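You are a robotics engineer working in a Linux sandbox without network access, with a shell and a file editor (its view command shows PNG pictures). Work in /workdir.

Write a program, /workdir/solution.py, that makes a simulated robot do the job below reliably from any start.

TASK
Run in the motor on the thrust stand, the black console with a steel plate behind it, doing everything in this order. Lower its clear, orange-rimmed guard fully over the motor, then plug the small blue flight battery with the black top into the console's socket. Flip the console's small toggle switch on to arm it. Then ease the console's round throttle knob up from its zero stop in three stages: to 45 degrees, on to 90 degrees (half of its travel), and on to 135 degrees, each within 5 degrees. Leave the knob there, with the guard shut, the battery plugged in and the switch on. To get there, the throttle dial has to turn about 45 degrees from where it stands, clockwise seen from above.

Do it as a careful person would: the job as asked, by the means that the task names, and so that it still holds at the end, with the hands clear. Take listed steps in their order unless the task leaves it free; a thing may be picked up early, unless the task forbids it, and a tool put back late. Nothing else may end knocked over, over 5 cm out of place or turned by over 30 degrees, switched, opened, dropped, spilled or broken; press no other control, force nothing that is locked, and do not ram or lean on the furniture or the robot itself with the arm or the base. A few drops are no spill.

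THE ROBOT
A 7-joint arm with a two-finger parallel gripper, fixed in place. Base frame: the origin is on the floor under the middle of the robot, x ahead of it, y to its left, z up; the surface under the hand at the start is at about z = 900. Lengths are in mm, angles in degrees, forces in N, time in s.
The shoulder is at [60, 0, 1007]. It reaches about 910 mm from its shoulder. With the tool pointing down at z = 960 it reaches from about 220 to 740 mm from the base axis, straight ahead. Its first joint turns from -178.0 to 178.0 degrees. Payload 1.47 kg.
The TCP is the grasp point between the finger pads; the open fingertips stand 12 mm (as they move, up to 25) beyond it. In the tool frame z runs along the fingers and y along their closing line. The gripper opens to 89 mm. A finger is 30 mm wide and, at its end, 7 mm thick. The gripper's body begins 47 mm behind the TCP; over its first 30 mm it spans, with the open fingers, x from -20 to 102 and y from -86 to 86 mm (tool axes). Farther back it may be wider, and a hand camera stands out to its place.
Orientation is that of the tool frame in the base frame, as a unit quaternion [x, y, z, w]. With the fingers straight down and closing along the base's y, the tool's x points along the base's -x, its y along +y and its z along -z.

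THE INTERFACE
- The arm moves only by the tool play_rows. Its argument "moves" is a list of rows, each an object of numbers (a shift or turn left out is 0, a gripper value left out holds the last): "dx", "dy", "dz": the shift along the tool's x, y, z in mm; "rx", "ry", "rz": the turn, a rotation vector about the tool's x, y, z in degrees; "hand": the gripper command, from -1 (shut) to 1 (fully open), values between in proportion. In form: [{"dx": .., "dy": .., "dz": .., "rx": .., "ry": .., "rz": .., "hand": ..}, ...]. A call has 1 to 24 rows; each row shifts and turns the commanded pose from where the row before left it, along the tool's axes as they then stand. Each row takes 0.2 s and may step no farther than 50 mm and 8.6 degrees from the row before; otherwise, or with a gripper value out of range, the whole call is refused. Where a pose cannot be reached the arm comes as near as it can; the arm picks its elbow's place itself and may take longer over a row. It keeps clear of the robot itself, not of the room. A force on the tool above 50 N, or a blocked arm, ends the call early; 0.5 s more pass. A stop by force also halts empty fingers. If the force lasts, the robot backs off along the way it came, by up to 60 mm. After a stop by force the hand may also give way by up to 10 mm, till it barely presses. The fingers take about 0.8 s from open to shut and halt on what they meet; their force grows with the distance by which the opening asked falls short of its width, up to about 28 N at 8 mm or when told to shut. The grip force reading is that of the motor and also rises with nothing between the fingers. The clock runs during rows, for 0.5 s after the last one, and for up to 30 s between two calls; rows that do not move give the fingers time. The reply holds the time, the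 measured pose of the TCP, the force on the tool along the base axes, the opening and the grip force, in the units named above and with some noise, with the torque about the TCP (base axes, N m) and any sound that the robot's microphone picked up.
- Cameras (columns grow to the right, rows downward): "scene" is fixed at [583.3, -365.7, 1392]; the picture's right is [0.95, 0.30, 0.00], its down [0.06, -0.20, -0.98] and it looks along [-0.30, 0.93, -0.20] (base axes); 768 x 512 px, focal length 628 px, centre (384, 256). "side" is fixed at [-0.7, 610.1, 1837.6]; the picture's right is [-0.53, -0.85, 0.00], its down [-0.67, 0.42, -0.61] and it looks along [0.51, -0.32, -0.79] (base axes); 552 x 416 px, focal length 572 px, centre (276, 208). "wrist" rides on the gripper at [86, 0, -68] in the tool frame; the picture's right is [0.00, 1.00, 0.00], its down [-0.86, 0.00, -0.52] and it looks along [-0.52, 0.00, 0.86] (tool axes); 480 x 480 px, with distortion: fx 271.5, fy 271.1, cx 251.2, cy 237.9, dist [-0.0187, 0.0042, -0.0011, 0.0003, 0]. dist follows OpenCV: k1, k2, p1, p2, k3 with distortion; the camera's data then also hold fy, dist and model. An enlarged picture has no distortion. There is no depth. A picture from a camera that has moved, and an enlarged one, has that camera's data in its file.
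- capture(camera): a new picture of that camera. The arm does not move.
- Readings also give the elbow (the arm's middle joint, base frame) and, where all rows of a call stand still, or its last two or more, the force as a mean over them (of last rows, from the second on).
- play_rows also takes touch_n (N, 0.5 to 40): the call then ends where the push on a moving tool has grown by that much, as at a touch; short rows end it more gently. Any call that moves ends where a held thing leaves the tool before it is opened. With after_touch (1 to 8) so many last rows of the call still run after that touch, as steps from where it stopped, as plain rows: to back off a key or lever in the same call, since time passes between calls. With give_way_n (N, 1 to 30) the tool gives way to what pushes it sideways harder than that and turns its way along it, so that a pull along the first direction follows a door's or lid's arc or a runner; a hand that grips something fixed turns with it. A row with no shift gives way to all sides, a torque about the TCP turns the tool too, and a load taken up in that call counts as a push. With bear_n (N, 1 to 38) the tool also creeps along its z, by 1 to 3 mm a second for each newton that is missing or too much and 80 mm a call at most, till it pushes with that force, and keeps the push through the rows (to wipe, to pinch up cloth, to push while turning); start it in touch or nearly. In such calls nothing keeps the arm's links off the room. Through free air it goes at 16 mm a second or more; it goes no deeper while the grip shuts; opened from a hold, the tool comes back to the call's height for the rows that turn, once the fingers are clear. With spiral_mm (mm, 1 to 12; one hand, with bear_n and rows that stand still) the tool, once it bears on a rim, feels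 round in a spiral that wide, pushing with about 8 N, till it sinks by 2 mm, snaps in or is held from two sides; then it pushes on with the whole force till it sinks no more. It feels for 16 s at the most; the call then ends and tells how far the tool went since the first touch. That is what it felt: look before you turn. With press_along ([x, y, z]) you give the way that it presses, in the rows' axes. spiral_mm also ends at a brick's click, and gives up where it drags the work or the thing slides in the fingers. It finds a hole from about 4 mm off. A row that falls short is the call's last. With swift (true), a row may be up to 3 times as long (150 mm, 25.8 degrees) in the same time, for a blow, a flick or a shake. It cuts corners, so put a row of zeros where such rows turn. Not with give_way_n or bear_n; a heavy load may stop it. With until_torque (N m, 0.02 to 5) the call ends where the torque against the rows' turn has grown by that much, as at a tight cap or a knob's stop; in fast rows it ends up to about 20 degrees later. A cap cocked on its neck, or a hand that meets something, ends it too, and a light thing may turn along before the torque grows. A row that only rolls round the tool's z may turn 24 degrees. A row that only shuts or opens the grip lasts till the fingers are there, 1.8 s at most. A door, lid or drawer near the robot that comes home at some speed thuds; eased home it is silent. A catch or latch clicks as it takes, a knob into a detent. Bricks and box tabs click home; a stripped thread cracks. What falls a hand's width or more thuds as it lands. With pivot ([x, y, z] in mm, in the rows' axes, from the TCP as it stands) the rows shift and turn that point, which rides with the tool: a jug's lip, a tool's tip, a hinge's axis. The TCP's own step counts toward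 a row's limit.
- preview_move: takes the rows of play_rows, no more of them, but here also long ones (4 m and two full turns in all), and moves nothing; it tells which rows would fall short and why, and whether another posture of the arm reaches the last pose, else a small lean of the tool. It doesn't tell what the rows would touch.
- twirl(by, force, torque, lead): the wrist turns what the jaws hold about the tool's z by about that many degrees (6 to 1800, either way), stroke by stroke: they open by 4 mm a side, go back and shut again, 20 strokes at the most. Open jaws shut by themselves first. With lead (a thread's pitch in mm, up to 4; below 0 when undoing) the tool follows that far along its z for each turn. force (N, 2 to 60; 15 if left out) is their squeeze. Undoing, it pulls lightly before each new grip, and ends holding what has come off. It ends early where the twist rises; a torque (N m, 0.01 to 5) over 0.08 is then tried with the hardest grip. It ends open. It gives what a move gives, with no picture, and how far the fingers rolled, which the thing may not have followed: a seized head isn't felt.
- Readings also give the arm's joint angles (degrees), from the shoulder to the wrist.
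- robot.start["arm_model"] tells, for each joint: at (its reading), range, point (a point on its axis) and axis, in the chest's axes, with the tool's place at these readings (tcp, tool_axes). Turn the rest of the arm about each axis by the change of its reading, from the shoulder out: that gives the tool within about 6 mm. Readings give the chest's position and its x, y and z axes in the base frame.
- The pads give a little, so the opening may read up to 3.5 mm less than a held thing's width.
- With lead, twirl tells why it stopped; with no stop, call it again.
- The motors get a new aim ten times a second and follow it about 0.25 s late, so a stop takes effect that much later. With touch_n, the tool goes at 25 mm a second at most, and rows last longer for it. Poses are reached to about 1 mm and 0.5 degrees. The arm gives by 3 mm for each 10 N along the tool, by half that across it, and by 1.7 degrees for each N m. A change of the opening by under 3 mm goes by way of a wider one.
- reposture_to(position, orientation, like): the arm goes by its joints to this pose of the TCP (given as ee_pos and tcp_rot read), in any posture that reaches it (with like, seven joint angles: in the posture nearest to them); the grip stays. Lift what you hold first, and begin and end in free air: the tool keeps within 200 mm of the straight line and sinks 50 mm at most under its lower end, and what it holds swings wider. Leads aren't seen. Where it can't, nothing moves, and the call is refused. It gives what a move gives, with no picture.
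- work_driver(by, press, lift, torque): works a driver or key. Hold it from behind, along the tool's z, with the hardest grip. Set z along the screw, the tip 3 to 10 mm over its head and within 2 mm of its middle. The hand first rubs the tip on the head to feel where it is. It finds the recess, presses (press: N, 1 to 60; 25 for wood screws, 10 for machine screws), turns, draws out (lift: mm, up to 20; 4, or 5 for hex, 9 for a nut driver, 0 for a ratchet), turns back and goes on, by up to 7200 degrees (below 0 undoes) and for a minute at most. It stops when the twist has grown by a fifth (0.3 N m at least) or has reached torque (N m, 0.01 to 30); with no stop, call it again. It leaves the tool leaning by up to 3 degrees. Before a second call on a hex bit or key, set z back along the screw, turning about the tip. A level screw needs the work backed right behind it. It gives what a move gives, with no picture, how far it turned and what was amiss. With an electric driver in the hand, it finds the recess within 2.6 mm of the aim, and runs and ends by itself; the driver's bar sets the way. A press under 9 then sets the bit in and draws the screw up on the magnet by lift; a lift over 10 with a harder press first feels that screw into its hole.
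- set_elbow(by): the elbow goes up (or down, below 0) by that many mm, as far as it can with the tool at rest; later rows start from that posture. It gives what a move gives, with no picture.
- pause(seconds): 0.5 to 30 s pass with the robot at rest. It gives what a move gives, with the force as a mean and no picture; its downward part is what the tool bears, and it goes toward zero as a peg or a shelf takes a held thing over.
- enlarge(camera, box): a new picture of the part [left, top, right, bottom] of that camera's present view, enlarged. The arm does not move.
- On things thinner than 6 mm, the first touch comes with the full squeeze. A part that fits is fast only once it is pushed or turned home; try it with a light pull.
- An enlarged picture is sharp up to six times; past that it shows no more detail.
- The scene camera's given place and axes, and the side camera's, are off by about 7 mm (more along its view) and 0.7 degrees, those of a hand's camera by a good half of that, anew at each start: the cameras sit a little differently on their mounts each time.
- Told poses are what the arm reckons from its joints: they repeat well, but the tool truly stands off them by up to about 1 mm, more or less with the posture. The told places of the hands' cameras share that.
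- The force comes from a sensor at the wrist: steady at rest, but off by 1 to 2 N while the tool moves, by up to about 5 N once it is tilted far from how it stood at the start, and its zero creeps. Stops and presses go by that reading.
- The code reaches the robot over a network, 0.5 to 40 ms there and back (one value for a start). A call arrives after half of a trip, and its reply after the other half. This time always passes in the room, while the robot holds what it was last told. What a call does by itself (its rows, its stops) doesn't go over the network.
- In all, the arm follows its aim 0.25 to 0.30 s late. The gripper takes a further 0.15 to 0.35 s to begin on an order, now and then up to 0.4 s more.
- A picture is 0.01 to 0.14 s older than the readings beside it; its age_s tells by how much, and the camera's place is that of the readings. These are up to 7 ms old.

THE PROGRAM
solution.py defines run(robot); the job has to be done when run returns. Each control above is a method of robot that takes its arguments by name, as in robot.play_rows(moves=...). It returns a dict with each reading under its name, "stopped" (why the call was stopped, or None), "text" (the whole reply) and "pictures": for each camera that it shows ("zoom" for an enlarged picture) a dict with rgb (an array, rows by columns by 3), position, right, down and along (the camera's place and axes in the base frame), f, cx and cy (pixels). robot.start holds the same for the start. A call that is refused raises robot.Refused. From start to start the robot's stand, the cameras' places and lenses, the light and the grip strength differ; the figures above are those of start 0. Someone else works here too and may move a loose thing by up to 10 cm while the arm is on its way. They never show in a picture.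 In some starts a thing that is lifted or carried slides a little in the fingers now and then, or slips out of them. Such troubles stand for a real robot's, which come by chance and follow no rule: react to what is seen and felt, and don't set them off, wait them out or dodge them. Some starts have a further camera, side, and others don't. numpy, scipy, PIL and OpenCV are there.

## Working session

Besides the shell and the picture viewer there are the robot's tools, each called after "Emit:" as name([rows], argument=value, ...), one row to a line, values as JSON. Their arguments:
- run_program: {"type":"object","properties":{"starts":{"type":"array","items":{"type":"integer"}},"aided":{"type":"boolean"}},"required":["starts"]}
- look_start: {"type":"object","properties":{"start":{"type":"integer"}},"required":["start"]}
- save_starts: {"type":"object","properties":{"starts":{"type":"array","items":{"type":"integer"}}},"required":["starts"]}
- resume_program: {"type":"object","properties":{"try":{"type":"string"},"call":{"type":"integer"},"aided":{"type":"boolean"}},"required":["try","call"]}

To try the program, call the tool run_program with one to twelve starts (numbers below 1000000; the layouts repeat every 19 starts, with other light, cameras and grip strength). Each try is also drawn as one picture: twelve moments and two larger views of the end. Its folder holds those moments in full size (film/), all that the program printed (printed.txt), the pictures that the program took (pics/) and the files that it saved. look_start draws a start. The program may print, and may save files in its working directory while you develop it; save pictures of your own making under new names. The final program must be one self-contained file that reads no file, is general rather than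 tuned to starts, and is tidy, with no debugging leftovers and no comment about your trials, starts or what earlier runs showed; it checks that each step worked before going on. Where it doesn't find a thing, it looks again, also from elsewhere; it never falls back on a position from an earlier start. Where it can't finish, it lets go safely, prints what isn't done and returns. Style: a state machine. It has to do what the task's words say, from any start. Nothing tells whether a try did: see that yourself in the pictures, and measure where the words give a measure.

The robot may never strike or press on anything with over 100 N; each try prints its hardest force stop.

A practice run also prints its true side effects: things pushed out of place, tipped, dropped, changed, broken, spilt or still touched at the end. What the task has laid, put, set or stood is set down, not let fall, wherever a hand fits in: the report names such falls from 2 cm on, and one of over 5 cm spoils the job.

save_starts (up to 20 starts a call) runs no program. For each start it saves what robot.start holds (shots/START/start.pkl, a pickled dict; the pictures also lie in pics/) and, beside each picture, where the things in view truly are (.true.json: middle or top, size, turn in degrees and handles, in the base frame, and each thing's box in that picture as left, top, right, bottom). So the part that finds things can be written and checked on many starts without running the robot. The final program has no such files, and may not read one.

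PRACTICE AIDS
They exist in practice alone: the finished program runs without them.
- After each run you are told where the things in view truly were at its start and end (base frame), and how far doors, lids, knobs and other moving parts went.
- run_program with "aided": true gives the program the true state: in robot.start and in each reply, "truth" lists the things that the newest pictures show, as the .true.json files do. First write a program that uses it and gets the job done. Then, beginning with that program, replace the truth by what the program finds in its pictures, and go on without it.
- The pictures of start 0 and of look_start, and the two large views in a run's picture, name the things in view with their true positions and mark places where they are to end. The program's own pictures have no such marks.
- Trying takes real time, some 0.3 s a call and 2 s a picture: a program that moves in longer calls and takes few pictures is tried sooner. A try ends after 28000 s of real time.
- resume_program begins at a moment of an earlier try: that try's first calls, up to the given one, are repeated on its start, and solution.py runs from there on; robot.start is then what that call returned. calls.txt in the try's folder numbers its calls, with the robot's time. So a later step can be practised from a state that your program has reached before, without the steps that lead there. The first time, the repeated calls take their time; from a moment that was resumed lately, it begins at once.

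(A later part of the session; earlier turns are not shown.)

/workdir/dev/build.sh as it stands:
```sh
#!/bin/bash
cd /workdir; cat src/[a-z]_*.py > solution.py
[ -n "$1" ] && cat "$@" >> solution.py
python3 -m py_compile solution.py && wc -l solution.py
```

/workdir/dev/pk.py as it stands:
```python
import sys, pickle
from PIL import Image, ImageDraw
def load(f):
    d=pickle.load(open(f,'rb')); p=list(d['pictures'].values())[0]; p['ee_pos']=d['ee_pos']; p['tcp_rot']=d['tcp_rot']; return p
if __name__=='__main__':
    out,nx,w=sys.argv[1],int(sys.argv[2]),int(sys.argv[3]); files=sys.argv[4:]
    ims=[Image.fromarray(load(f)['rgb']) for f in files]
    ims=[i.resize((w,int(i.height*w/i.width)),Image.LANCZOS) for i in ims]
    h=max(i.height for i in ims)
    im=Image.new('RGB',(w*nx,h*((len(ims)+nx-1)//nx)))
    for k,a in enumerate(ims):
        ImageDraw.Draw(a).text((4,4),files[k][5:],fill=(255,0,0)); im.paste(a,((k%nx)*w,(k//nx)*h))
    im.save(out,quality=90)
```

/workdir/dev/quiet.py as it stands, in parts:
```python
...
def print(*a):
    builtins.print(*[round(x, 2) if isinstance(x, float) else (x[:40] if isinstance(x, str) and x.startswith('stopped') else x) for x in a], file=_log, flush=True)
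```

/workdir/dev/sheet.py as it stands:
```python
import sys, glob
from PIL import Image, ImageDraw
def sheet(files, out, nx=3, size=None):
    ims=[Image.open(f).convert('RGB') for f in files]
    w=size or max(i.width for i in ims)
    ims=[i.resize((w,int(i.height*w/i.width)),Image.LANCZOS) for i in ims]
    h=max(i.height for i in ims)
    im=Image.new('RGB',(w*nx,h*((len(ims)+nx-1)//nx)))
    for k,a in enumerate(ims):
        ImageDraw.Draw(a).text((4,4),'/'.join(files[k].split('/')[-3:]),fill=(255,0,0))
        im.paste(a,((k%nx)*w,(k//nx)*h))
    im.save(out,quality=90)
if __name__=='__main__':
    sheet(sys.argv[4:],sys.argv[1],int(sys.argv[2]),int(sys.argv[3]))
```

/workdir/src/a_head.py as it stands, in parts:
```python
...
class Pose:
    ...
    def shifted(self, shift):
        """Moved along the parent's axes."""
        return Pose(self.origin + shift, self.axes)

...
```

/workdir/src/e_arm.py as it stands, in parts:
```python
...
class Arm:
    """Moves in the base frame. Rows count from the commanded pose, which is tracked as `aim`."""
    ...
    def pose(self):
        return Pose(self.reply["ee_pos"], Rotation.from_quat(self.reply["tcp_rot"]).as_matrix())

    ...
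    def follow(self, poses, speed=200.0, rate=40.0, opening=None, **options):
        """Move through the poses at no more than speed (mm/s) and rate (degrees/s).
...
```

```bash
cd /workdir && cat src/c_stand.py src/d_battery.py
```

```text
# ---------------------------------------------------------------- seeing the stand

def within(xs, ys, window, margin=0.0):
    return (abs(xs - window[0]) <= window[2] + margin) & (abs(ys - window[1]) <= window[3] + margin)


def panel_pattern(step):
    """How the console's top looks from above: its shade and its yellow tint."""
    xs, ys = np.meshgrid(PANEL[0] + np.arange(-PANEL[2], PANEL[2] + step / 2, step),
                         PANEL[1] + np.arange(-PANEL[3], PANEL[3] + step / 2, step))
    yellow = (within(xs, ys, CONTACTS) + 0.6 * within(xs, ys, TITLE)
              + 0.5 * within(xs, ys, WARNING))
    shade = (yellow - 1.2 * within(xs, ys, DISPLAY) - 0.3 * within(xs, ys, (*SOCKET[:2], 25, 23))
             - 0.3 * within(xs, ys, (*KNOB_TOP[:2], 10, 10))
             + 0.4 * sum(within(xs, ys, word) for word in WORDS))
    return [cv2.GaussianBlur(layer.astype(np.float32), (0, 0), 1.0) for layer in (shade, yellow)]


def match_panel(view, middle, yaws, reach, step):
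    """The best match of the console's top around a point: its score and the stand's frame."""
    pattern = panel_pattern(step)
    best = (-1.0, None)
    for yaw in yaws:
        frame = Pose([middle[0], middle[1], middle[2] - PANEL_Z], turn(Z, yaw))
        rgb, xs, ys = view.plan(frame, (0, 0, reach + PANEL[2], reach + PANEL[3]), PANEL_Z, step)
        rgb = cv2.GaussianBlur(rgb, (0, 0), 0.8)
        level = brightness(rgb) + 20.0
        fits = [cv2.matchTemplate(layer, wanted, cv2.TM_CCOEFF_NORMED)
                for layer, wanted in zip((np.log(level), yellowness(rgb) / level), pattern)]
        unseen = cv2.matchTemplate((level == 20.0).astype(np.float32),
                                   np.ones_like(pattern[0]), cv2.TM_CCORR)
        scores = (2 * fits[0] + fits[1]) / 3 * (unseen < 0.3 * pattern[0].size)
        at = np.unravel_index(scores.argmax(), scores.shape)
        if scores[at] > best[0]:
            origin = frame([xs[at] + PANEL[2] - PANEL[0], ys[at] + PANEL[3] - PANEL[1], 0.0])
            best = (float(scores[at]), Pose(origin, frame.axes))
    return best


def align_panel(view, stand, reach=25.0):
    """The match of the console's top near where it is expected."""
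    yaws = bearing(stand.axes[:, 0]) + np.arange(-6.0, 6.1, 1.0)
    return match_panel(view, stand([*PANEL[:2], PANEL_Z]), yaws, reach, 1.5)


def search_console(view):
    """The match of the console's top anywhere on the bench within the arm's reach."""
    middle = np.array([SHOULDER[0], SHOULDER[1], BENCH_Z + PANEL_Z])
    return align_panel(view, match_panel(view, middle, np.arange(0.0, 360.0, 7.5), 800.0, 4.0)[1])


def marking_middle(view, stand, marking, tint):
    """The middle of a bright marking on the panel, in the stand's frame, or None."""
    window = (marking[0], marking[1], marking[2] + 5.0, marking[3] + 5.0)
    rgb, xs, ys = view.plan(stand, window, PANEL_Z, 0.25)
    values = cv2.GaussianBlur(tint(rgb), (0, 0), 1.5)
    middle = np.array(marking[:2])
    for _ in range(3):
        inside = within(xs, ys, (*middle, *marking[2:]), 2.0)
        low, high = np.percentile(values[inside], [25, 97])
        if high - low < 15.0:
            return None
        weights = ramp((values - low) / (high - low), 0.25, 0.75) * inside
        middle = np.array([(weights * xs).sum(), (weights * ys).sum()]) / weights.sum()
    return np.array([*middle, PANEL_Z])


def display_corners(view, stand):
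    """The display's corners, from its four edges, as pairs (as designed, as seen)."""
    step, half = 0.25, np.array(DISPLAY[2:])
    rgb, xs, ys = view.plan(stand, (*DISPLAY[:2], *(half + 6.0)), PANEL_Z, step)
    darkness = -cv2.GaussianBlur(brightness(rgb), (0, 0), 2.0)
    first = np.array([xs[0, 0], ys[0, 0]])
    lines = {}
    for axis, side in itertools.product((0, 1), (-1, 1)):
        normals = np.tile(np.eye(2)[axis] * side, (24, 1))
        points = DISPLAY[:2] + half * (normals + np.outer(np.linspace(-0.8, 0.8, 24),
                                                          np.eye(2)[1 - axis]))
        pixels, found = find_edges(darkness, (points - first) / step, normals, 12.0, 5.0)
        if found.sum() < 16:
            return []
        points = (pixels[found] * step + first).astype(np.float32)
        dx, dy, x, y = cv2.fitLine(points, cv2.DIST_HUBER, 0.2, 0.01, 0.001).ravel()
        lines[axis, side] = np.cross([x, y, 1.0], [x + dx, y + dy, 1.0])
    pairs = []
    for sides in itertools.product((-1, 1), repeat=2):
        crossing = np.cross(lines[0, sides[0]], lines[1, sides[1]])
        pairs.append(([*(DISPLAY[:2] + half * sides), PANEL_Z],
                      [*(crossing[:2] / crossing[2]), PANEL_Z]))
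    return pairs


def sight_markings(view, stand):
    """The panel's markings that a view shows: their points in the stand's frame, their pixels."""
    pairs = display_corners(view, stand)
    for marking in (CONTACTS, TITLE, *WORDS):
        tint = brightness if marking in WORDS else yellowness
        pairs.append(([*marking[:2], PANEL_Z], marking_middle(view, stand, marking, tint)))
    pairs = np.array([pair for pair in pairs if pair[1] is not None], float).reshape(-1, 2, 3)
    return pairs[:, 0], view.project(stand(pairs[:, 1]))


def calibrate(views, stand):
    """Fit the stand's frame and the hand camera's mount error to several views of the console.
    Returns both, or None if the views don't agree."""
    def unpack(values):
        for view, jitter in zip(views, values[11:].reshape(-1, 6)):
            view.remount(values[4:11] + [*jitter, 0.0])
        return stand.nudged([*values[:3], 0.0, 0.0, values[3]])

    def misses(values):
        frame = unpack(values)
        return [view.project(frame(points)) - pixels
                for view, (points, pixels) in zip(views, sightings)]

    def cost(values, tolerance):
        errors = np.concatenate(misses(values)).ravel() / tolerance
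        return np.concatenate([np.sign(errors) * np.sqrt(4.0 * np.log1p(errors ** 2 / 4.0)),
                               values / spread])

    spread = np.array([100, 100, 10, 10, 5, 5, 5, 1, 1, 1, 0.4]
                      + [0.4, 0.4, 0.4, 0.06, 0.06, 0.06] * len(views))
    values = np.zeros(len(spread))
    sightings = [sight_markings(view, align_panel(view, stand)[1]) for view in views]
    for tolerance in (10.0, 2.0, 0.3):
        values = least_squares(cost, values, args=(tolerance,), x_scale=spread).x
        frame = unpack(values)
        if tolerance == 2.0:
            sightings = [sight_markings(view, frame) for view in views]
    agreeing = [(np.linalg.norm(miss, axis=1) < 1.0).sum() for miss in misses(values)]
    if sum(count >= 6 for count in agreeing) < 4:
        return None
    return unpack(values), values[4:11]


def guard_angle(view, stand):
    """How far the guard stands open, from its orange rim, or None."""
    ends = RIM_CORNER, RIM_CORNER * [-1, 1, 1]
    front = np.linspace(*ends, 40)
    rim = np.vstack([front, *(np.linspace(end, end * [1, 0.3, 1], 12) for end in ends)])
    orange = ramp(orangeness(cv2.GaussianBlur(view.rgb, (0, 0), 1.0)), 0.04, 0.1)
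    angles = np.arange(-6.0, 106.0, 0.1)
    pixels = view.project(np.array([(stand * guard_frame(angle))(rim) for angle in angles]))
    hits = sample(orange, pixels) * view.shows(pixels)
    scores = hits[:, :len(front)].mean(1)
    best = (scores + hits[:, len(front):].mean(1)).argmax()
    if scores[best] < 0.5:
        return None
    weights = ramp(scores / scores[best], 0.4, 0.7) * (abs(angles - angles[best]) < 4.0)
    return float(weights @ angles / weights.sum())


def knob_angle(view, stand):
    """How far the knob's white pointer is turned clockwise from its zero stop, or None."""
    step = 0.1
    rgb, xs, ys = view.plan(stand, (*KNOB_TOP[:2], 12.0, 12.0), KNOB_TOP[2], step)
    level = cv2.GaussianBlur(brightness(rgb), (0, 0), 1.5)
    top = np.hypot(xs - KNOB_TOP[0], ys - KNOB_TOP[1]) < 10.5
    low, high = np.percentile(level[top], [50, 99])
    count, labels, stats, _ = cv2.connectedComponentsWithStats(
        (top & (level > (low + high) / 2)).astype(np.uint8))
    for label in sorted(range(1, count), key=lambda k: -stats[k, cv2.CC_STAT_AREA]):
        if not 6.0 < stats[label, cv2.CC_STAT_AREA] * step ** 2 < 25.0:
            continue
        points = np.column_stack([xs[labels == label], ys[labels == label]]) - KNOB_TOP[:2]
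        spreads, axes = np.linalg.eigh(np.cov(points.T))
        radial = axes[:, 1] @ unit(points.mean(0))
        if spreads[1] > 5.0 * spreads[0] and abs(radial) > 0.95:
            return wrap(90.0 - bearing(axes[:, 1] * np.sign(radial))) + 90.0
    return None


# ---------------------------------------------------------------- seeing the battery

def patch(axis, level, first, second, counts):
    """A grid of points on a face across an axis; the spans are along the two other axes."""
    spans = [np.linspace(*span, count) for span, count in zip((first, second), counts)]
    spans.insert(axis, [level])
    return np.array(list(itertools.product(*spans)))


def battery_patches():
    """Sample points on the battery as (colour, importance, points, outward normal)."""
    patches = [("light", 2.0, patch(2, 79.0, (5, 9), (-5, 5), (2, 4)), Z),
               ("dark", 1.0, patch(2, 74.5, (-15, 15), (-13, 13), (5, 2)), Z),
               ("dark", 1.0, patch(2, 74.5, (-14, -6), (-6, 6), (2, 2)), Z),
               ("dark", 1.0, patch(2, 0.0, (-15, 15), (-13, 13), (4, 2)), -Z),
               ("dark", 1.0, patch(1, -17.0, (-2, 2), (4, 15), (2, 3)), -Y),
               ("yellow", 1.0, patch(1, 24.0, (-2, 2), (5, 15), (2, 3)), Y)]
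    for side in (-1, 1):
        patches += [
            ("blue", 1.0, patch(0, side * 19.3, (-12, 12), (6, 67), (4, 8)), side * X),
            ("blue", 1.0, patch(1, side * 17.3, (-17, 17), (24, 58), (2, 4)), side * Y),
            ("light", 1.0, patch(1, side * 17.3, (-12, 12), (23, 56), (4, 4)), side * Y),
            ("dark", 1.0, patch(1, side * 17.0, (-14, 14), (66, 71), (4, 2)), side * Y),
            ("dark", 1.0, patch(1, side * 17.0, (-14, 14), (4, 15), (2, 3)), side * Y),
            ("yellow", 1.0, patch(0, side * 4.0, (20, 22), (5, 15), (1, 3)), side * X)]
    return patches


def box_edges(box, inset=0.0):
    """The edges of a box as (start, end, the normals of the two faces that meet there)."""
    low, high = box[0] + inset, box[1] - inset
    for axis in range(3):
        others = [k for k in range(3) if k != axis]
        for sides in itertools.product((-1, 1), repeat=2):
            normals = [np.eye(3)[k] * side for k, side in zip(others, sides)]
            start = np.where(normals[0] + normals[1] > 0, high, low)
            yield start, start + np.eye(3)[axis] * (high - low), normals


def battery_lines(eye):
    """The battery's edges that show from a point in its frame, as
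    (start, end, a direction away from the inside, tint that is high inside, rounding)."""
    lines = []
    for box, tint, rounding in ((BODY, "dark", 2.0), (TOP_PLUG, "light", 0.6)):
        for start, end, normals in box_edges(box, rounding):
            facing = [normal @ (eye - start) > 0 for normal in normals]
            if facing[0] == facing[1]:
                continue
            if tint == "dark" and start[2] != end[2]:
                lines += [(start * [1, 1, 0] + Z * low, start * [1, 1, 0] + Z * high,
                           sum(normals), tint, rounding) for low, high in ((4, 16), (63, 71))]
            else:
                lines.append((start, end, sum(normals), tint, rounding))
    for side in (-1, 1):
        if unit(eye - [side * 19.3, 0, 37]) @ X * side > 0.15:
            lines += [([side * 19.3, -13, z], [side * 19.3, 13, z], away, "blue", 0.0)
                      for z, away in ((2.0, -Z), (70.5, Z))]
            lines += [([side * 19.0, flank * 15.7, low], [side * 19.0, flank * 15.7, high],
                       flank * Y, "blue", 0.0)
                      for flank in (-1, 1) for low, high in ((4, 16), (63, 69))]
        if unit(eye - [0, side * 17.3, 37]) @ Y * side > 0.15:
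            y = side * 17.3
            lines += [([flank * 15, y, 23], [flank * 15, y, 57], flank * X, "light", 0.0)
                      for flank in (-1, 1)]
            lines += [([-13, y, z], [13, y, z], away, "light", 0.0)
                      for z, away in ((19.0, -Z), (59.5, Z))]
    return lines


class BatteryView:
    """A view with the colour maps by which the battery is known."""

    PATCHES = battery_patches()
    HALO = [(np.linspace(start, end, 7)[1:-1], normals)
            for start, end, normals in box_edges(BODY, -3.0)]

    def __init__(self, view):
        self.view = view
        rgb = cv2.GaussianBlur(view.rgb, (0, 0), 0.7)
        level = brightness(rgb) / np.percentile(brightness(rgb), 80)
        total = rgb.sum(-1) + 40.0
        blue = ramp(blueness(rgb) / total, 0.07, 0.15)
        light = ramp(level, 0.45, 0.7) * (1 - blue)
        yellow = ramp(yellowness(rgb) / total, 0.12, 0.2)
        self.colours = {"blue": blue, "light": light, "dark": (1 - blue - light) * (1 - yellow),
                        "yellow": yellow}
        self.tints = {"blue": 2.0 * blueness(rgb) / total, "light": level, "dark": -level}

    def blue_spots(self):
        """Pixels in the middle of blue spots that could be the battery's."""
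        mask = cv2.morphologyEx((self.colours["blue"] > 0.6).astype(np.uint8), cv2.MORPH_CLOSE,
                                np.ones((3, 3), np.uint8))
        _, _, stats, middles = cv2.connectedComponentsWithStats(mask)
        spots = []
        for (_, _, width, height, area), middle in zip(stats[1:], middles[1:]):
            scale = self.view.pixels_per_mm(self.view.on_level(middle, BENCH_Z + 40.0))
            if area > max(6, 25 * scale ** 2) and max(width, height) < 130 * scale:
                spots.append((area / scale ** 2, middle))
        return [middle for _, middle in sorted(spots, key=lambda spot: -spot[0])[:4]]

    def tally(self, origins, axes):
        """For many poses, by colour: the weight of the samples in sight and of those that match."""
        eyes = np.einsum("nij,ni->nj", axes, self.view.camera.origin - origins)

        def look(points, colour):
            pixels = self.view.project(points @ axes.transpose(0, 2, 1) + origins[:, None])
            return sample(self.colours[colour], pixels) * self.view.shows(pixels)

        sums = {colour: np.zeros((2, len(origins))) for colour in (*self.colours, "clear")}
        for colour, importance, points, normal in self.PATCHES:
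            weight = importance * np.maximum(unit(eyes - points.mean(0)) @ normal - 0.1, 0.0)
            sums[colour] += weight * len(points), weight * look(points, colour).sum(1)
        for points, normals in self.HALO:
            sight = eyes - points.mean(0)
            outline = (sight @ normals[0]) * (sight @ normals[1]) < 0
            sums["clear"] += outline * len(points), outline * (1 - look(points, "blue")).sum(1)
        return np.array(list(sums.values()))

    def edges(self, pose, reach):
        """Points of the battery's edges, the pixels where they show, their normals and offsets."""
        scale = self.view.pixels_per_mm(pose(BODY_MIDDLE))
        rows = [np.zeros((0, 8))]
        for start, end, away, tint, rounding in battery_lines(
                pose.inverse()(self.view.camera.origin)):
            points = np.linspace(start, end, 3 + int(np.linalg.norm(np.subtract(end, start)) / 4))
            pixels = self.view.project(pose(points))
            normal = unit((pixels[-1] - pixels[0])[::-1] * [1, -1])
            normal *= np.sign(normal @ (self.view.project(pose(points[0] + away)) - pixels[0]))
            offsets = np.array([rounding * self.view.pixels_per_mm(point) for point in pose(points)])
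            normals = np.tile(normal, (len(points), 1))
            seen, found = find_edges(self.tints[tint], pixels + offsets[:, None] * normals, normals,
                                     round(max(reach * scale, 2.0)), 0.2)
            rows.append(np.column_stack([points, seen, normals, offsets])[found & self.view.shows(seen)])
        return np.vstack(rows)


def battery_scores(views, origins, axes):
    """How well each pose of the battery explains the views, from 0 to 1."""
    weights, matches = sum(view.tally(origins, axes) for view in views).transpose(1, 0, 2)
    shares = (matches + 0.8 * 2.0) / (weights + 2.0)
    return np.prod(np.maximum(shares, 0.02) ** np.array([1, 1, 1, 0.3, 1])[:, None], axis=0) ** 0.5


def battery_score(views, pose):
    return float(battery_scores(views, pose.origin[None], pose.axes[None])[0])


def search_battery(views, seeds, spread, rounds=8):
    """Improve on the seed poses by random steps of shrinking size, spread being (mm, degrees of
    tilt, degrees of turn). Returns the best score and pose."""
    random = np.random.default_rng(0)
    axes = np.array([seed.axes for seed in seeds])
    middles = np.array([seed(BODY_MIDDLE) for seed in seeds])
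    scores = battery_scores(views, middles - axes @ BODY_MIDDLE, axes)
    for shrink in 0.8 ** np.arange(rounds):
        kept = np.argsort(-scores)[:24]
        axes, middles, rows = axes[kept], middles[kept], np.arange(len(kept))
        steps = random.normal(size=(len(kept), 40, 6)) * spread * shrink
        steps[:, 0] = 0.0
        turns = Rotation.from_rotvec(steps[..., 3:].reshape(-1, 3), degrees=True).as_matrix()
        axes = turns @ np.repeat(axes, 40, axis=0)
        middles = (middles[:, None] + steps[..., :3]).reshape(-1, 3)
        scores = battery_scores(views, middles - axes @ BODY_MIDDLE, axes)
        best = rows * 40 + scores.reshape(-1, 40).argmax(1)
        axes, middles, scores = axes[best], middles[best], scores[best]
    best = scores.argmax()
    return float(scores[best]), Pose(middles[best] - axes[best] @ BODY_MIDDLE, axes[best])


def resting_poses(view, pixel, floors):
    """Poses of the battery, standing or lying on floors at those heights, that put a blue part of
    it on a pixel."""
    rests = [np.eye(3), turn(X, 180), turn(X, 90), turn(X, -85), turn(Y, 90), turn(Y, -90)]
    poses = []
    for floor, rest, yaw in itertools.product(floors, rests, np.arange(0.0, 360.0, 12.0)):
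        axes = turn(Z, yaw) @ rest
        height = floor - ((corners(BODY) - BODY_MIDDLE) @ axes.T)[:, 2].min()
        sight = unit(view.camera.origin - view.on_level(pixel, height)) @ axes
        spots = [np.sign(sight[0]) * 19.3 * X] if abs(sight[0]) > 0.1 else []
        if abs(sight[0]) < 0.4:
            spots += [np.sign(sight[1]) * 17.3 * Y + flank * 17.0 * X for flank in (-1, 0, 1)]
        for spot in spots:
            middle = view.on_level(pixel, height + (axes @ spot)[2]) - axes @ spot
            poses.append(Pose(middle - axes @ BODY_MIDDLE, axes))
    return poses


def fit_battery(views, pose, anchor, spread):
    """Settle the battery's pose on its edges in the views. It is held near the anchor pose by the
    spread of (shift, rotation vector) in its own axes."""
    def cost(change, tolerance):
        moved = pose.nudged(change)
        errors = np.concatenate([
            (((view.view.project(moved(rows[:, :3])) - rows[:, 3:5]) * rows[:, 5:7]).sum(1)
             + rows[:, 7]) / view.view.pixels_per_mm(pose(BODY_MIDDLE))
            for view, rows in zip(views, edges)]) / tolerance
        drift = anchor.inverse() * moved
        drift = np.r_[drift(BODY_MIDDLE) - BODY_MIDDLE, turn_between(np.eye(3), drift.axes)]
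        return np.r_[np.sign(errors) * np.sqrt(np.log1p(errors ** 2)), drift / spread]

    for reach in (4.0, 2.5, 1.5, 1.0):
        edges = [view.edges(pose, reach) for view in views]
        pose = pose.nudged(least_squares(cost, np.zeros(6), args=(reach / 3,)).x)
    return pose
```

```bash
cd /workdir && cat src/e_arm.py src/f_job.py; cat dev/lib.py
```

```text
# ---------------------------------------------------------------- the arm

class Setback(Exception):
    """A step didn't go as it should."""


def wrist_roll(pose):
    """About where the last joint stands for a tool pose, with the elbow up."""
    return wrap(bearing(pose.origin - SHOULDER) - bearing(pose.axes[:, 0]))


class Arm:
    """Moves in the base frame. Rows count from the commanded pose, which is tracked as `aim`."""

    ROW_TIME = 0.2

    def __init__(self, robot):
        self.robot = robot
        self.reply = robot.start
        self.aim = self.pose
        self.readings_in_aim = 1
        self.heard = ""

    @property
    def pose(self):
        return Pose(self.reply["ee_pos"], Rotation.from_quat(self.reply["tcp_rot"]).as_matrix())

    @property
    def width(self):
        return self.reply["width"]

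    @property
    def force(self):
        return np.array(self.reply.get("mean force", self.reply["ft_force"]), float)

    def take(self, reply):
        self.reply = reply
        self.heard += str(reply.get("heard", ""))
        if reply["stopped"]:
            self.aim, self.readings_in_aim = self.pose, 1
        return reply["stopped"]

    def follow(self, poses, speed=200.0, rate=40.0, opening=None, **options):
        """Move through the poses at no more than speed (mm/s) and rate (degrees/s).
        Returns why it stopped early, or None."""
        steps = []
        for pose in poses:
            start = steps[-1] if steps else self.aim
            shift, spin = pose.origin - start.origin, turn_between(start.axes, pose.axes)
            seconds = max(np.linalg.norm(shift) / speed, np.linalg.norm(spin) / rate)
            count = max(1, int(np.ceil(seconds / self.ROW_TIME)))
            steps += [Pose(start.origin + shift * part, start.axes @ turn(spin, part))
                      for part in np.arange(1, count + 1) / count]
        for first in range(0, len(steps), 24):
            rows = []
            for step in steps[first:first + 24]:
                change = [*self.aim.inverse()(step.origin), *turn_between(self.aim.axes, step.axes)]
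                rows.append(dict(zip(("dx", "dy", "dz", "rx", "ry", "rz"), map(float, change))))
                self.aim = step
            if opening is not None:
                rows[0]["hand"] = self.hand_for(opening)
            if self.take(self.robot.play_rows(moves=rows, **options)):
                return self.reply["stopped"]
        return None

    def move(self, *poses, **options):
        """Move through free air, and make sure that the tool got there."""
        stopped = self.follow(poses, **options)
        miss = self.pose.origin - self.aim.origin
        twist = turn_between(self.aim.axes, self.pose.axes)
        if stopped or np.linalg.norm(miss) > 6.0 or np.linalg.norm(twist) > 3.0:
            self.aim, self.readings_in_aim = self.pose, 1
            raise Setback(stopped or "the arm fell short of a pose")
        self.readings_in_aim += 1
        share = max(1.0 / self.readings_in_aim, 0.15)
        self.aim = Pose(self.aim.origin + share * miss, self.aim.axes @ turn(twist, share))

    def travel(self, pose, **options):
        """Move through free air, spinning the way that the last joint allows."""
        roll = wrist_roll(self.aim) - wrist_roll(pose)
        halfway = Pose((self.aim.origin + pose.origin) / 2, turn(Z, roll / 2) @ self.aim.axes)
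        self.move(*([halfway] if abs(roll) > 120.0 else []), pose, **options)

    def reposture(self, pose):
        """Go to a pose by the joints, ending with the elbow up and the wrist unwound."""
        like = [bearing(pose.origin - SHOULDER), 0.0, 0.0, 70.0, 0.0, 110.0, wrist_roll(pose)]
        stopped = self.take(self.robot.reposture_to(
            position=pose.origin.tolist(), like=like,
            orientation=Rotation.from_matrix(pose.axes).as_quat().tolist()))
        self.aim, self.readings_in_aim = self.pose, 1
        if stopped:
            raise Setback(stopped)

    def raise_elbow(self):
        self.take(self.robot.set_elbow(by=200.0))

    def hand_for(self, opening):
        return float(np.clip(2.0 * opening / FULL_OPENING - 1.0, -1.0, 1.0))

    def grip(self, opening):
        """Set the fingers to an opening, 0 being the full squeeze. Returns the width reached."""
        self.take(self.robot.play_rows(moves=[{"hand": self.hand_for(opening)}, {}]))
        return self.width

    def wait(self, seconds):
        self.take(self.robot.pause(seconds=seconds))


# ---------------------------------------------------------------- the job

class Job:
    """Each state is a method that does one step, checks it and returns the next state."""

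    def __init__(self, robot):
        self.robot = robot
        self.arm = Arm(robot)
        self.mount = np.zeros(7)
        self.lens = View(robot.start["pictures"]["wrist"])
        self.lens_in_tool = self.arm.pose.inverse() * self.lens.told
        self.stand = None
        self.battery = None
        self.hold = None
        self.stages = list(THROTTLE_STAGES)

    def run(self):
        state = self.find_stand
        for _ in range(40):
            print("STATE", state.__name__, self.arm.reply["time_s"], self.arm.reply["joint angles"])
            try:
                state = state()
            except Setback as setback:
                print("SETBACK", setback)
                return
            if state is None:
                return

    def at(self, point, spin=-90.0, pitch=0.0):
        """A tool pose given in the stand's frame."""
        return self.stand * Pose(point, hand_axes(spin, pitch))

    def local(self, pose):
        """A pose of the base frame in the stand's frame."""
        return self.stand.inverse() * pose

    def look(self, points=None):
        """A hand-camera view, enlarged around points of the base frame if they are given."""
        if points is None:
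            return View(self.robot.capture(camera="wrist")["pictures"]["wrist"], self.mount)
        self.lens.told = self.arm.pose * self.lens_in_tool
        self.lens.remount(self.mount)
        pixels = self.lens.project(points)
        side = int(np.clip(np.ptp(pixels, axis=0).max() + 20, 80, self.lens.size.min()))
        corner = np.clip((pixels.min(0) + pixels.max(0) - side) / 2, 0, self.lens.size - side)
        box = [int(value) for value in (*corner, *(corner + side))]
        return View(self.robot.enlarge(camera="wrist", box=box)["pictures"]["zoom"], self.mount)

    def panel_corners(self):
        middle, half = np.array([*PANEL[:2], PANEL_Z]), np.array([*PANEL[2:], 0.0])
        return self.stand(corners((middle - half, middle + half)))

    def find_stand(self):
        score, self.stand = max((search_console(View(picture))
                                 for picture in self.robot.start["pictures"].values()),
                                key=lambda match: match[0])
        self.arm.reposture(self.at([0, -320, 370]))
        score, self.stand = align_panel(self.look(), self.stand, 80.0)
        return self.survey_stand

    def survey_stand(self):
        views = []
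        for spin, pitch in ((-30, 20), (-100, 35), (-160, 25), (-220, 25), (-280, 20)):
            pose = looking_at([*PANEL[:2], PANEL_Z], hand_axes(spin, pitch), 310.0)
            self.arm.move(self.stand * pose)
            views.append(self.look(self.panel_corners()))
        self.stand, self.mount = calibrate(views, self.stand)
        print("stand", self.stand.origin, bearing(self.stand.axes[:, 0]), self.mount)
        self.arm.travel(self.at([0, -280, 330], -90, 30))
        return self.lower_guard

    def on_handle(self, angle, back=0.0):
        axes = hand_axes(-90.0, 30.0 + angle / 4.0)
        return self.stand * Pose(guard_frame(angle)(HANDLE_FROM_HINGE) - (12.0 + back) * axes[:, 2], axes)

    def lower_guard(self):
        arm = self.arm
        arm.move(self.at([0, -220, 350], -90, 50))
        arm.raise_elbow()
        angle = guard_angle(self.look(), self.stand)
        print("guard", angle)
        arm.move(self.on_handle(angle, 50.0), opening=36.0)
        arm.move(self.on_handle(angle), speed=25.0, touch_n=8.0)
        print("bar", arm.grip(0.0))
        s = arm.follow([self.on_handle(a) for a in np.arange(angle, 5.0, -1.5)[1:]], speed=40.0)
        print(s, arm.force, arm.heard)
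        s = arm.follow([self.on_handle(a) for a in np.arange(5.0, -2.0, -0.35)], speed=10.0, touch_n=6.0)
        print(s, arm.force, arm.heard, self.local(arm.pose).origin)
        arm.grip(22.0)
        arm.move(self.on_handle(0.0, 40.0), speed=60.0)
        arm.move(self.on_handle(0.0, 140.0), opening=FULL_OPENING)
        print("guard", guard_angle(self.look(), self.stand))
        return self.find_battery

    def find_battery(self):
        arm = self.arm
        arm.travel(self.at([40, -250, 330]), opening=FULL_OPENING)
        arm.raise_elbow()
        view = BatteryView(self.look())
        floors = self.stand.origin[2] + np.array([0.0, PANEL_Z])
        found = [search_battery([view], resting_poses(view.view, pixel, floors), [3, 3, 1, 1, 1, 6])
                 for pixel in view.blue_spots()]
        for score, pose in found:
            print("cand", score, self.local(pose).origin, pose.tilt())
        middle = max(found, key=lambda match: match[0])[1](BODY_MIDDLE)
        views, seeds = [], []
        for spin in (-150.0, -90.0):
            arm.move(looking_at(middle, self.stand.axes @ hand_axes(spin), 240.0))
            views.append(BatteryView(self.look(corners((middle - 50.0, middle + 50.0)))))
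            for pixel in views[-1].blue_spots()[:2]:
                seeds += resting_poses(views[-1].view, pixel, floors)
        score, pose = search_battery(views, seeds, [4, 4, 4, 4, 4, 6])
        self.battery = fit_battery(views, pose, pose, np.full(6, 20.0))
        local = self.local(self.battery)
        print("battery", score, battery_score(views, self.battery), local.origin, turn_between(np.eye(3), local.axes))
        if self.battery.tilt() > 5:
            return None
        return self.pick_battery

    def pick_battery(self):
        arm = self.arm
        foot = Pose(self.battery.origin, turn(Z, bearing(self.battery.axes[:, 0])))
        yaw = bearing(self.local(foot).axes[:, 0])
        spin = -90.0 if abs(wrap(yaw + 80.0)) < 130.0 else -270.0
        grasp = Pose([0, 0, 70.0], hand_axes(spin))
        arm.travel((foot * grasp).shifted(110.0 * Z), opening=60.0); arm.move((foot * grasp).shifted(45.0 * Z))
        view = BatteryView(self.look(foot(corners(BODY))))
        foot = fit_battery([view], foot, foot, np.array([20, 20, 0.3, 0.3, 0.3, 20]))
        print("foot", battery_score([view], foot), self.local(foot).origin)
        if battery_score([view], foot) < 0.65:
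            return self.find_battery
        foot = Pose(foot.origin, turn(Z, bearing(foot.axes[:, 0])))
        arm.move(foot * grasp, speed=25.0, touch_n=5.0)
        print("width", arm.grip(0.0))
        self.hold = arm.pose.inverse() * foot
        return self.carry_battery

    def see_hold(self):
        expected = self.arm.pose * self.hold
        view = BatteryView(self.look(np.vstack([expected(corners(BODY))])))
        seen = fit_battery([view], expected, expected, np.array([10, 0.5, 10, 0.5, 10, 0.5]))
        change = expected.inverse() * seen
        print("hold", battery_score([view], seen), change.origin, turn_between(np.eye(3), change.axes), self.arm.width, self.arm.force)
        self.hold = self.arm.pose.inverse() * seen

    def holding(self, battery):
        return battery * self.hold.inverse()

    def carry_battery(self):
        arm = self.arm
        try:
            arm.move(arm.aim.shifted(60.0 * Z), speed=60.0)
            print("lifted", arm.width, arm.reply["time_s"])
            arm.move(self.holding(self.stand * Pose(SOCKET + 24.0 * Z, np.eye(3))), speed=80.0)
            print("over", arm.width, arm.reply["time_s"])
        except Setback as setback:
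            print("lost", setback, self.local(arm.pose).origin, arm.reply["time_s"], arm.heard)
            arm.wait(1.0)
        if arm.width < 25:
            arm.move(arm.aim.shifted(60.0 * Z))
            return self.find_battery
        return self.plug_battery

    def plug_battery(self):
        arm = self.arm
        self.see_hold()
        seat = self.stand * Pose(SOCKET, np.eye(3))
        arm.move(self.holding(seat.shifted(17.0 * Z)), speed=30.0)
        self.see_hold()
        s = arm.follow([self.holding(seat.shifted(-5 * Z))], speed=10.0, touch_n=14.0)
        print(s, self.local(arm.pose * self.hold).origin - SOCKET, arm.force, arm.heard, arm.width)
        arm.follow([self.holding(seat)], speed=10.0)
        arm.grip(55.0)
        arm.move(arm.aim.shifted(70.0 * Z), speed=60.0)
        view = BatteryView(self.look(seat(corners(BODY))))
        seen = fit_battery([view], seat, seat, np.array([3, 3, 10, 5, 5, 5]))
        print("seated", battery_score([view], seen), self.local(seen).origin - SOCKET, turn_between(seat.axes, seen.axes))
        return None

    def arm_switch(self):
        arm = self.arm
        def views():
            for spin, pitch in ((-60, 10), (-90, 0)):
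                arm.move(self.stand * looking_at(SWITCH_PIVOT + [-15, 0, 0], hand_axes(spin, pitch), 230.0))
                self.look(self.stand(corners((SWITCH_PIVOT - [15, 20, 0], SWITCH_PIVOT + [15, 20, 30]))))
            self.look(self.panel_corners())
        views()
        x, y, _ = SWITCH_PIVOT
        arm.move(self.at([x, y - 33, 150], -90, 15), opening=0.0)
        arm.move(self.at([x, y - 33, 76], -90, 15), speed=60.0)
        arm.heard = ""
        s = arm.follow([self.at([x, y - 4, 76], -90, 15)], speed=10.0, touch_n=5.0)
        print("switch", s, self.local(arm.pose).origin, arm.force, arm.heard)
        arm.move(self.at([x, y - 30, 85], -90, 15), self.at([x, y - 33, 170], -90, 15), speed=80.0)
        arm.grip(FULL_OPENING)
        views()
        return self.turn_knob

    def turn_knob(self):
        arm = self.arm
        arm.move(self.at(KNOB_TOP + 140 * Z, -35), opening=44.0)
        arm.raise_elbow()
        for stage in self.stages:
            arm.move(self.at(KNOB_TOP + 70 * Z, -35))
            angle = knob_angle(self.look(self.stand(corners((KNOB_TOP - 14, KNOB_TOP + 14)))), self.stand)
            arm.move(self.at(KNOB_TOP + 35 * Z, -35))
            arm.move(self.at(KNOB_TOP + 12 * Z, -35), speed=25.0, touch_n=5.0)
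            print("knob", angle, arm.grip(0.0), arm.force)
            print(arm.follow([arm.aim.nudged([0, 0, 0, 0, 0, stage - angle])], rate=15.0), arm.force)
            arm.wait(1.0)
            arm.grip(44.0)
            arm.move(arm.aim.shifted(40.0 * Z), speed=80.0)
        arm.move(self.at(KNOB_TOP + 70 * Z, -35))
        print("knob", knob_angle(self.look(self.stand(corners((KNOB_TOP - 14, KNOB_TOP + 14)))), self.stand))
        arm.move(self.at([0, -240, 280], -90, 25), opening=FULL_OPENING)
        print("guard", guard_angle(self.look(), self.stand))


def run(robot):
    Job(robot).run()
import sys,time,pickle,json,glob
sys.path.insert(0,'dev')
from pk import load
exec(''.join(open(f'src/{n}.py').read() for n in ('a_head','b_view','c_stand','d_battery')))
np.set_printoptions(precision=2,suppress=True)
def overlay(v,pose,crop=True):
    im=v.view.rgb.astype('u1').copy()
    u=v.view.project(pose(corners(BODY))); c=(u.max(0)+u.min(0))/2; h=(u.max(0)-u.min(0)).max()/2+15; k=400/(2*h)
    A=np.array([[k,0,200-k*c[0]],[0,k,200-k*c[1]]]); im=cv2.warpAffine(im,A,(400,400),flags=cv2.INTER_CUBIC)
    f=lambda p:tuple(int(round(x)) for x in A@[*p,1])
    for r in v.edges(pose,1.5):
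        cv2.circle(im,f(v.view.project(pose(r[:3]))+r[7]*r[5:7]),1,(255,0,0),-1); cv2.circle(im,f(r[3:5]),1,(0,255,0),-1)
    return im
def show(p,st): 
    q=st.inverse()*p; return f'{q.origin} rv {turn_between(np.eye(3),q.axes)}'
```

```bash
cd /workdir && ls runs; for d in runs/008*; do echo $d; grep -v STATE $d/log.txt | tail -6; done; cat runs/008_start2/calls.txt | tail -14
```

```text
003_start2
004_start1
004_start3
005_start3
006_start1
006_start3
007_start1
007_start3
008_start0
008_start2
008_start3
008_start4
008_start5
008_start6
008_start7
008_start8
runs/008_start0
lifted 34.9 65.3
over 34.9 67.4
hold 0.84 [-0.2 -1.  -0.9] [0.1 0.6 0.2] 34.9 [ 0.3  0.2 -1.8]
hold 0.84 [0.1 0.  1. ] [-0.1 -0.1  0.1] 34.9 [ 0.  -0.1 -1.9]
stopped in row 12: the force on the tool [ 0.8  0.8 -0.6] [ 1.4 -0.2 -1.3] snap 34.9
seated 0.87 [ 0.3  0.8 -0.2] [-0.  -0.2 -0.3]
runs/008_start2
lifted 34.8 68.2
over 34.8 70.3
hold 0.84 [-0.1 -1.1 -2.1] [-0.1  0.6  0.2] 34.8 [ 0.1  0.  -1.6]
hold 0.84 [ 0.2  0.2 -0.1] [-0.2 -0.  -0.1] 34.8 [ 0.1  0.  -1.6]
stopped in row 11: the force on the tool [0.3 1.  3.9] [0.  0.  0.6]  34.8
seated 0.87 [-0.1  0.4  3.8] [ 0.4 -0.2 -0.2]
runs/008_start3
lifted 34.8 65.7
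over 34.8 67.8
hold 0.84 [ 0.2 -0.4 -0.9] [-0.   0.6  0. ] 34.8 [ 0.  -0.1 -1.7]
hold 0.84 [-0.1  0.1 -0. ] [-0.1 -0.   0. ] 34.8 [-0.6  0.2 -1.7]
None [ 0.2  0.4 -0.9] [-1.7 -1.9  5.7]  34.8
seated 0.87 [ 1.4  0.4 -0.2] [ 0.  -0.9  0.3]
runs/008_start4
lifted 35.1 68.3
over 35.1 70.5
hold 0.84 [ 0.4 -0.4 -0.1] [0.3 0.6 0.1] 35.1 [ 0.2 -0.2 -1.6]
hold 0.84 [-0.1 -0.2  0. ] [-0.1  0.1 -0. ] 35.1 [-0.2  0.3 -1.5]
None [0.3 0.8 4.6] [-0.5  1.1 11.6]  35.1
seated 0.82 [-1.7  0.6  5.6] [ 0.5  1.1 -0.2]
runs/008_start5
lifted 34.7 70.9
over 34.7 73.1
hold 0.84 [-0.   0.4 -0.6] [-0.2  0.4 -0.2] 34.7 [ 0.1 -0.2 -1.7]
hold 0.84 [-0.1  0.3  0. ] [ 0.   0.1 -0.1] 34.7 [ 0.1  0.2 -1.7]
None [-0.  -0.9  2.2] [-2.8  2.7  7.9]  34.7
seated 0.87 [-0.5 -1.1  2.8] [ 0.  -0.6  0.3]
runs/008_start6
lifted 34.8 66.1
over 34.8 68.3
hold 0.84 [-0.1 -1.  -0.4] [-0.   0.5  0.1] 34.8 [ 0.2 -0.2 -1.5]
hold 0.84 [-0.  -0.2  0.4] [-0.2  0.   0.2] 34.8 [-0.1 -0.1 -1.7]
stopped in row 12: the force on the tool [0.4 0.4 4.9] [ 0.2 -0.2  0.1]  34.8
seated 0.86 [0.3 0.4 5.3] [ 0.3 -0.4  0.2]
runs/008_start7
lifted 34.8 66.0
over 34.8 68.1
hold 0.84 [-1.  -0.7 -0.5] [-0.2  0.5  0.2] 34.8 [ 0.   0.1 -1.7]
hold 0.84 [ 0.2 -0.4 -0.3] [-0.1 -0.1 -0. ] 34.8 [ 0.7  0.1 -1.1]
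None [ 0.4 -0.   4. ] [-2.4  1.8 11.6]  34.8
seated 0.87 [ 0.7 -0.2  4.2] [ 0.3 -0.8 -0. ]
runs/008_start8
lifted 34.7 68.5
over 34.7 70.8
hold 0.84 [-0.6 -0.3 -0.2] [-0.   0.6  0. ] 34.7 [-0.4  0.  -2.3]
hold 0.84 [-0.   0.3  0.2] [-0.  0. -0.] 34.7 [ 0.   0.2 -2.4]
None [-0.1  1.4  4.2] [-1.3  2.6 10.8]  34.7
seated 0.87 [-0.   1.2  4.6] [ 0.4 -0.4  0.1]
36 61.8 s play_rows
37 61.8 s enlarge
38 64.4 s play_rows
39 66.5 s play_rows
40 68.2 s play_rows
41 70.3 s play_rows
42 70.4 s enlarge
43 71.2 s play_rows
44 71.2 s enlarge
45 74.5 s play_rows
46 75.5 s play_rows
47 77.2 s play_rows
48 79.0 s play_rows
49 79.0 s enlarge
```

```bash
cd /workdir && cat > dev/x_push.py <<'EOF'


def run(robot):
    arm = Arm(robot)
    z0 = arm.pose.origin[2] - 17.0
    arm.follow([arm.aim.shifted(-9.0 * Z)], speed=15.0)
    for k in range(16):
        arm.follow([arm.aim.shifted(-1.5 * Z)], speed=15.0)
        print(round(arm.aim.origin[2]-z0,1), round(arm.pose.origin[2]-z0,1), arm.force, arm.width, arm.heard); arm.heard=''
    arm.follow([arm.pose], speed=15.0)
    for k in range(8):
        arm.follow([arm.aim.shifted(1.0 * Z)], speed=15.0)
        print(round(arm.aim.origin[2]-z0,1), round(arm.pose.origin[2]-z0,1), arm.force, arm.width, arm.heard); arm.heard=''
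EOF
dev/build.sh dev/x_push.py
```

```text
937 solution.py
```

Emit:
resume_program(try="008_start7", call=44)

```text
start 7: the program ran to its end; ended at 89 s after 26 calls; force stops 0; side effects: pack is still touched; picture: runs/009_start7/film.png
truly, at the start (base frame, mm): propeller guard middle [687.0, -518.0, 1110.0], turned to 60.0 degrees (shut 0.0, open 100.0); thrust stand middle [629.0, -459.0, 923.0], turned -135.0 degrees; arming switch middle [488.0, -378.0, 951.0], turned to -0.0 degrees (shut 0.0, open 40.0); throttle dial middle [578.0, -288.0, 944.0], turned to 0.0 degrees (shut 0.0, open 180.0)
truly, at the end (base frame, mm): propeller guard middle [663.0, -494.0, 985.0], turned to -0.0 degrees (shut 0.0, open 100.0); thrust stand middle [629.0, -459.0, 923.0], turned -135.0 degrees; arming switch middle [488.0, -378.0, 951.0], turned to -0.0 degrees (shut 0.0, open 40.0); throttle dial middle [578.0, -288.0, 944.0], turned to 0.0 degrees (shut 0.0, open 180.0); flight battery middle [472.0, -432.0, 978.0], turned -135.0 degrees; small anticlockwise propeller middle [489.0, -580.0, 904.0], turned -135.0 degrees; cell tester middle [340.0, -551.0, 916.0], turned -135.0 degrees; cell tester button middle [309.0, -521.0, 923.0], slid to -0.0 (shut 0.0, open 2.0); thrust stand motor middle [665.0, -495.0, 954.0], turned to -0.0 degrees (shut 0.0, open 360.0); flight battery middle [236.0, -624.0, 939.0], turned -126.0 degrees; charger mode dial middle [313.0, -701.0, 962.0], turned to 0.0 degrees (shut 0.0, open 120.0); small anticlockwise propeller middle [686.0, -218.0, 904.0], turned -45.0 degrees; battery tin lid middle [551.0, -741.0, 1005.0], turned to -0.0 degrees (shut 0.0, open 105.0); battery tin middle [552.0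, -742.0, 950.0], turned -135.0 degrees; ultrasonic bath start button middle [760.0, -208.0, 941.0], slid to -0.0 (shut 0.0, open 2.0); charger start button middle [269.0, -742.0, 955.0], slid to -0.0 (shut 0.0, open 2.0)
truly, parts that move: propeller guard turns from 0 (shut) to 100 (open) degrees: 60 at the start, -0 to 60 on the way, -0 at the end; arming switch turns from 0 (shut) to 40 (open) degrees: -0 at the start, -0 to -0 on the way, -0 at the end; throttle dial turns from 0 (shut) to 180 (open) degrees: 0 at the start, 0 to 0 on the way, 0 at the end; thrust stand motor turns from 0 (shut) to 360 (open) degrees: -0 at the start, -0 to -0 on the way, -0 at the end; ultrasonic bath start button slides from 0 (shut) to 2 (open) mm: -0 at the start, -0 to -0 on the way, -0 at the end; cell tester button slides from 0 (shut) to 2 (open) mm: -0 at the start, -0 to -0 on the way, -0 at the end; ultrasonic bath lid turns from 0 (shut) to 100 (open) degrees: -0 at the start, -0 to -0 on the way, -0 at the end; charger mode dial turns from 0 (shut) to 120 (open) degrees: 0 at the start, 0 to 0 on the way, 0 at the end
6.5 7.7 [0.1 0.  0.9] 34.8 
5.0 7.3 [0.2 0.1 2.6] 34.8 
3.5 6.5 [0.  0.3 4.1] 34.8 
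2.0 6.3 [-0.4  0.5  6.1] 34.8 
0.5 6.1 [-0.9  1.   7.4] 34.8 
-1.0 5.4 [-1.1  1.2  8.5] 34.8 
-2.5 5.1 [-1.2  0.5  9.7] 34.8 
-4.0 4.9 [-1.7  1.6 11.4] 34.8 
-5.5 4.5 [-2.2  1.5 13.6] 34.8 
-7.0 4.1 [-2.2  2.5 14.7] 34.8 
-8.5 3.5 [-2.8  2.  16.1] 34.8 
-10.0 0.0 [-0.9 -0.3 12.4] 34.8 snap
-11.5 0.0 [-2.4  1.2 14.9] 34.8 
-13.0 -0.1 [-3.   1.4 16.2] 34.8 
-14.5 -0.1 [-3.4  1.7 18.6] 34.8 
-16.0 -0.1 [-3.7  1.9 19.9] 34.8 
0.9 -0.1 [ 0.9 -0.9 -1.5] 34.8 
1.9 -0.1 [ 0.9 -0.7 -4. ] 34.8 
2.9 -0.1 [ 0.7 -0.7 -6.8] 34.8 
3.9 -0.1 [ 0.7 -0.3 -9.8] 34.8 
4.9 -0.1 [  1.2  -2.3 -12.9] 34.8 
5.9 -0.1 [  0.8  -1.6 -14.3] 34.8 
6.9 0.2 [  1.1  -1.7 -15.5] 34.8 
7.9 1.6 [  1.   -2.5 -15.6] 34.8
```

```bash
cd /workdir && ls runs/007_start1/pics | grep png | tr '\n' ' '; cd runs/007_start1/pics; python3 ../../../dev/sheet.py 2>/dev/null; cd /workdir; python3 dev/sheet.py v/sw.png 4 400 runs/007_start1/pics/07[6-9]*.png runs/007_start1/pics/08[8-9]*.png runs/007_start1/pics/09[01]*.png runs/007_start1/pics/131*.png
```

```text
000_scene.png 000_side.png 000_wrist.png 003_wrist.png 005_zoom.png 007_zoom.png 010_zoom.png 012_zoom.png 014_zoom.png 020_wrist.png 033_wrist.png 037_wrist.png 039_zoom.png 042_zoom.png 045_zoom.png 052_zoom.png 054_zoom.png 064_zoom.png 074_zoom.png 076_zoom.png 078_zoom.png 079_zoom.png 088_zoom.png 090_zoom.png 091_zoom.png 096_zoom.png 107_zoom.png 118_zoom.png 128_zoom.png 131_wrist.png 
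```

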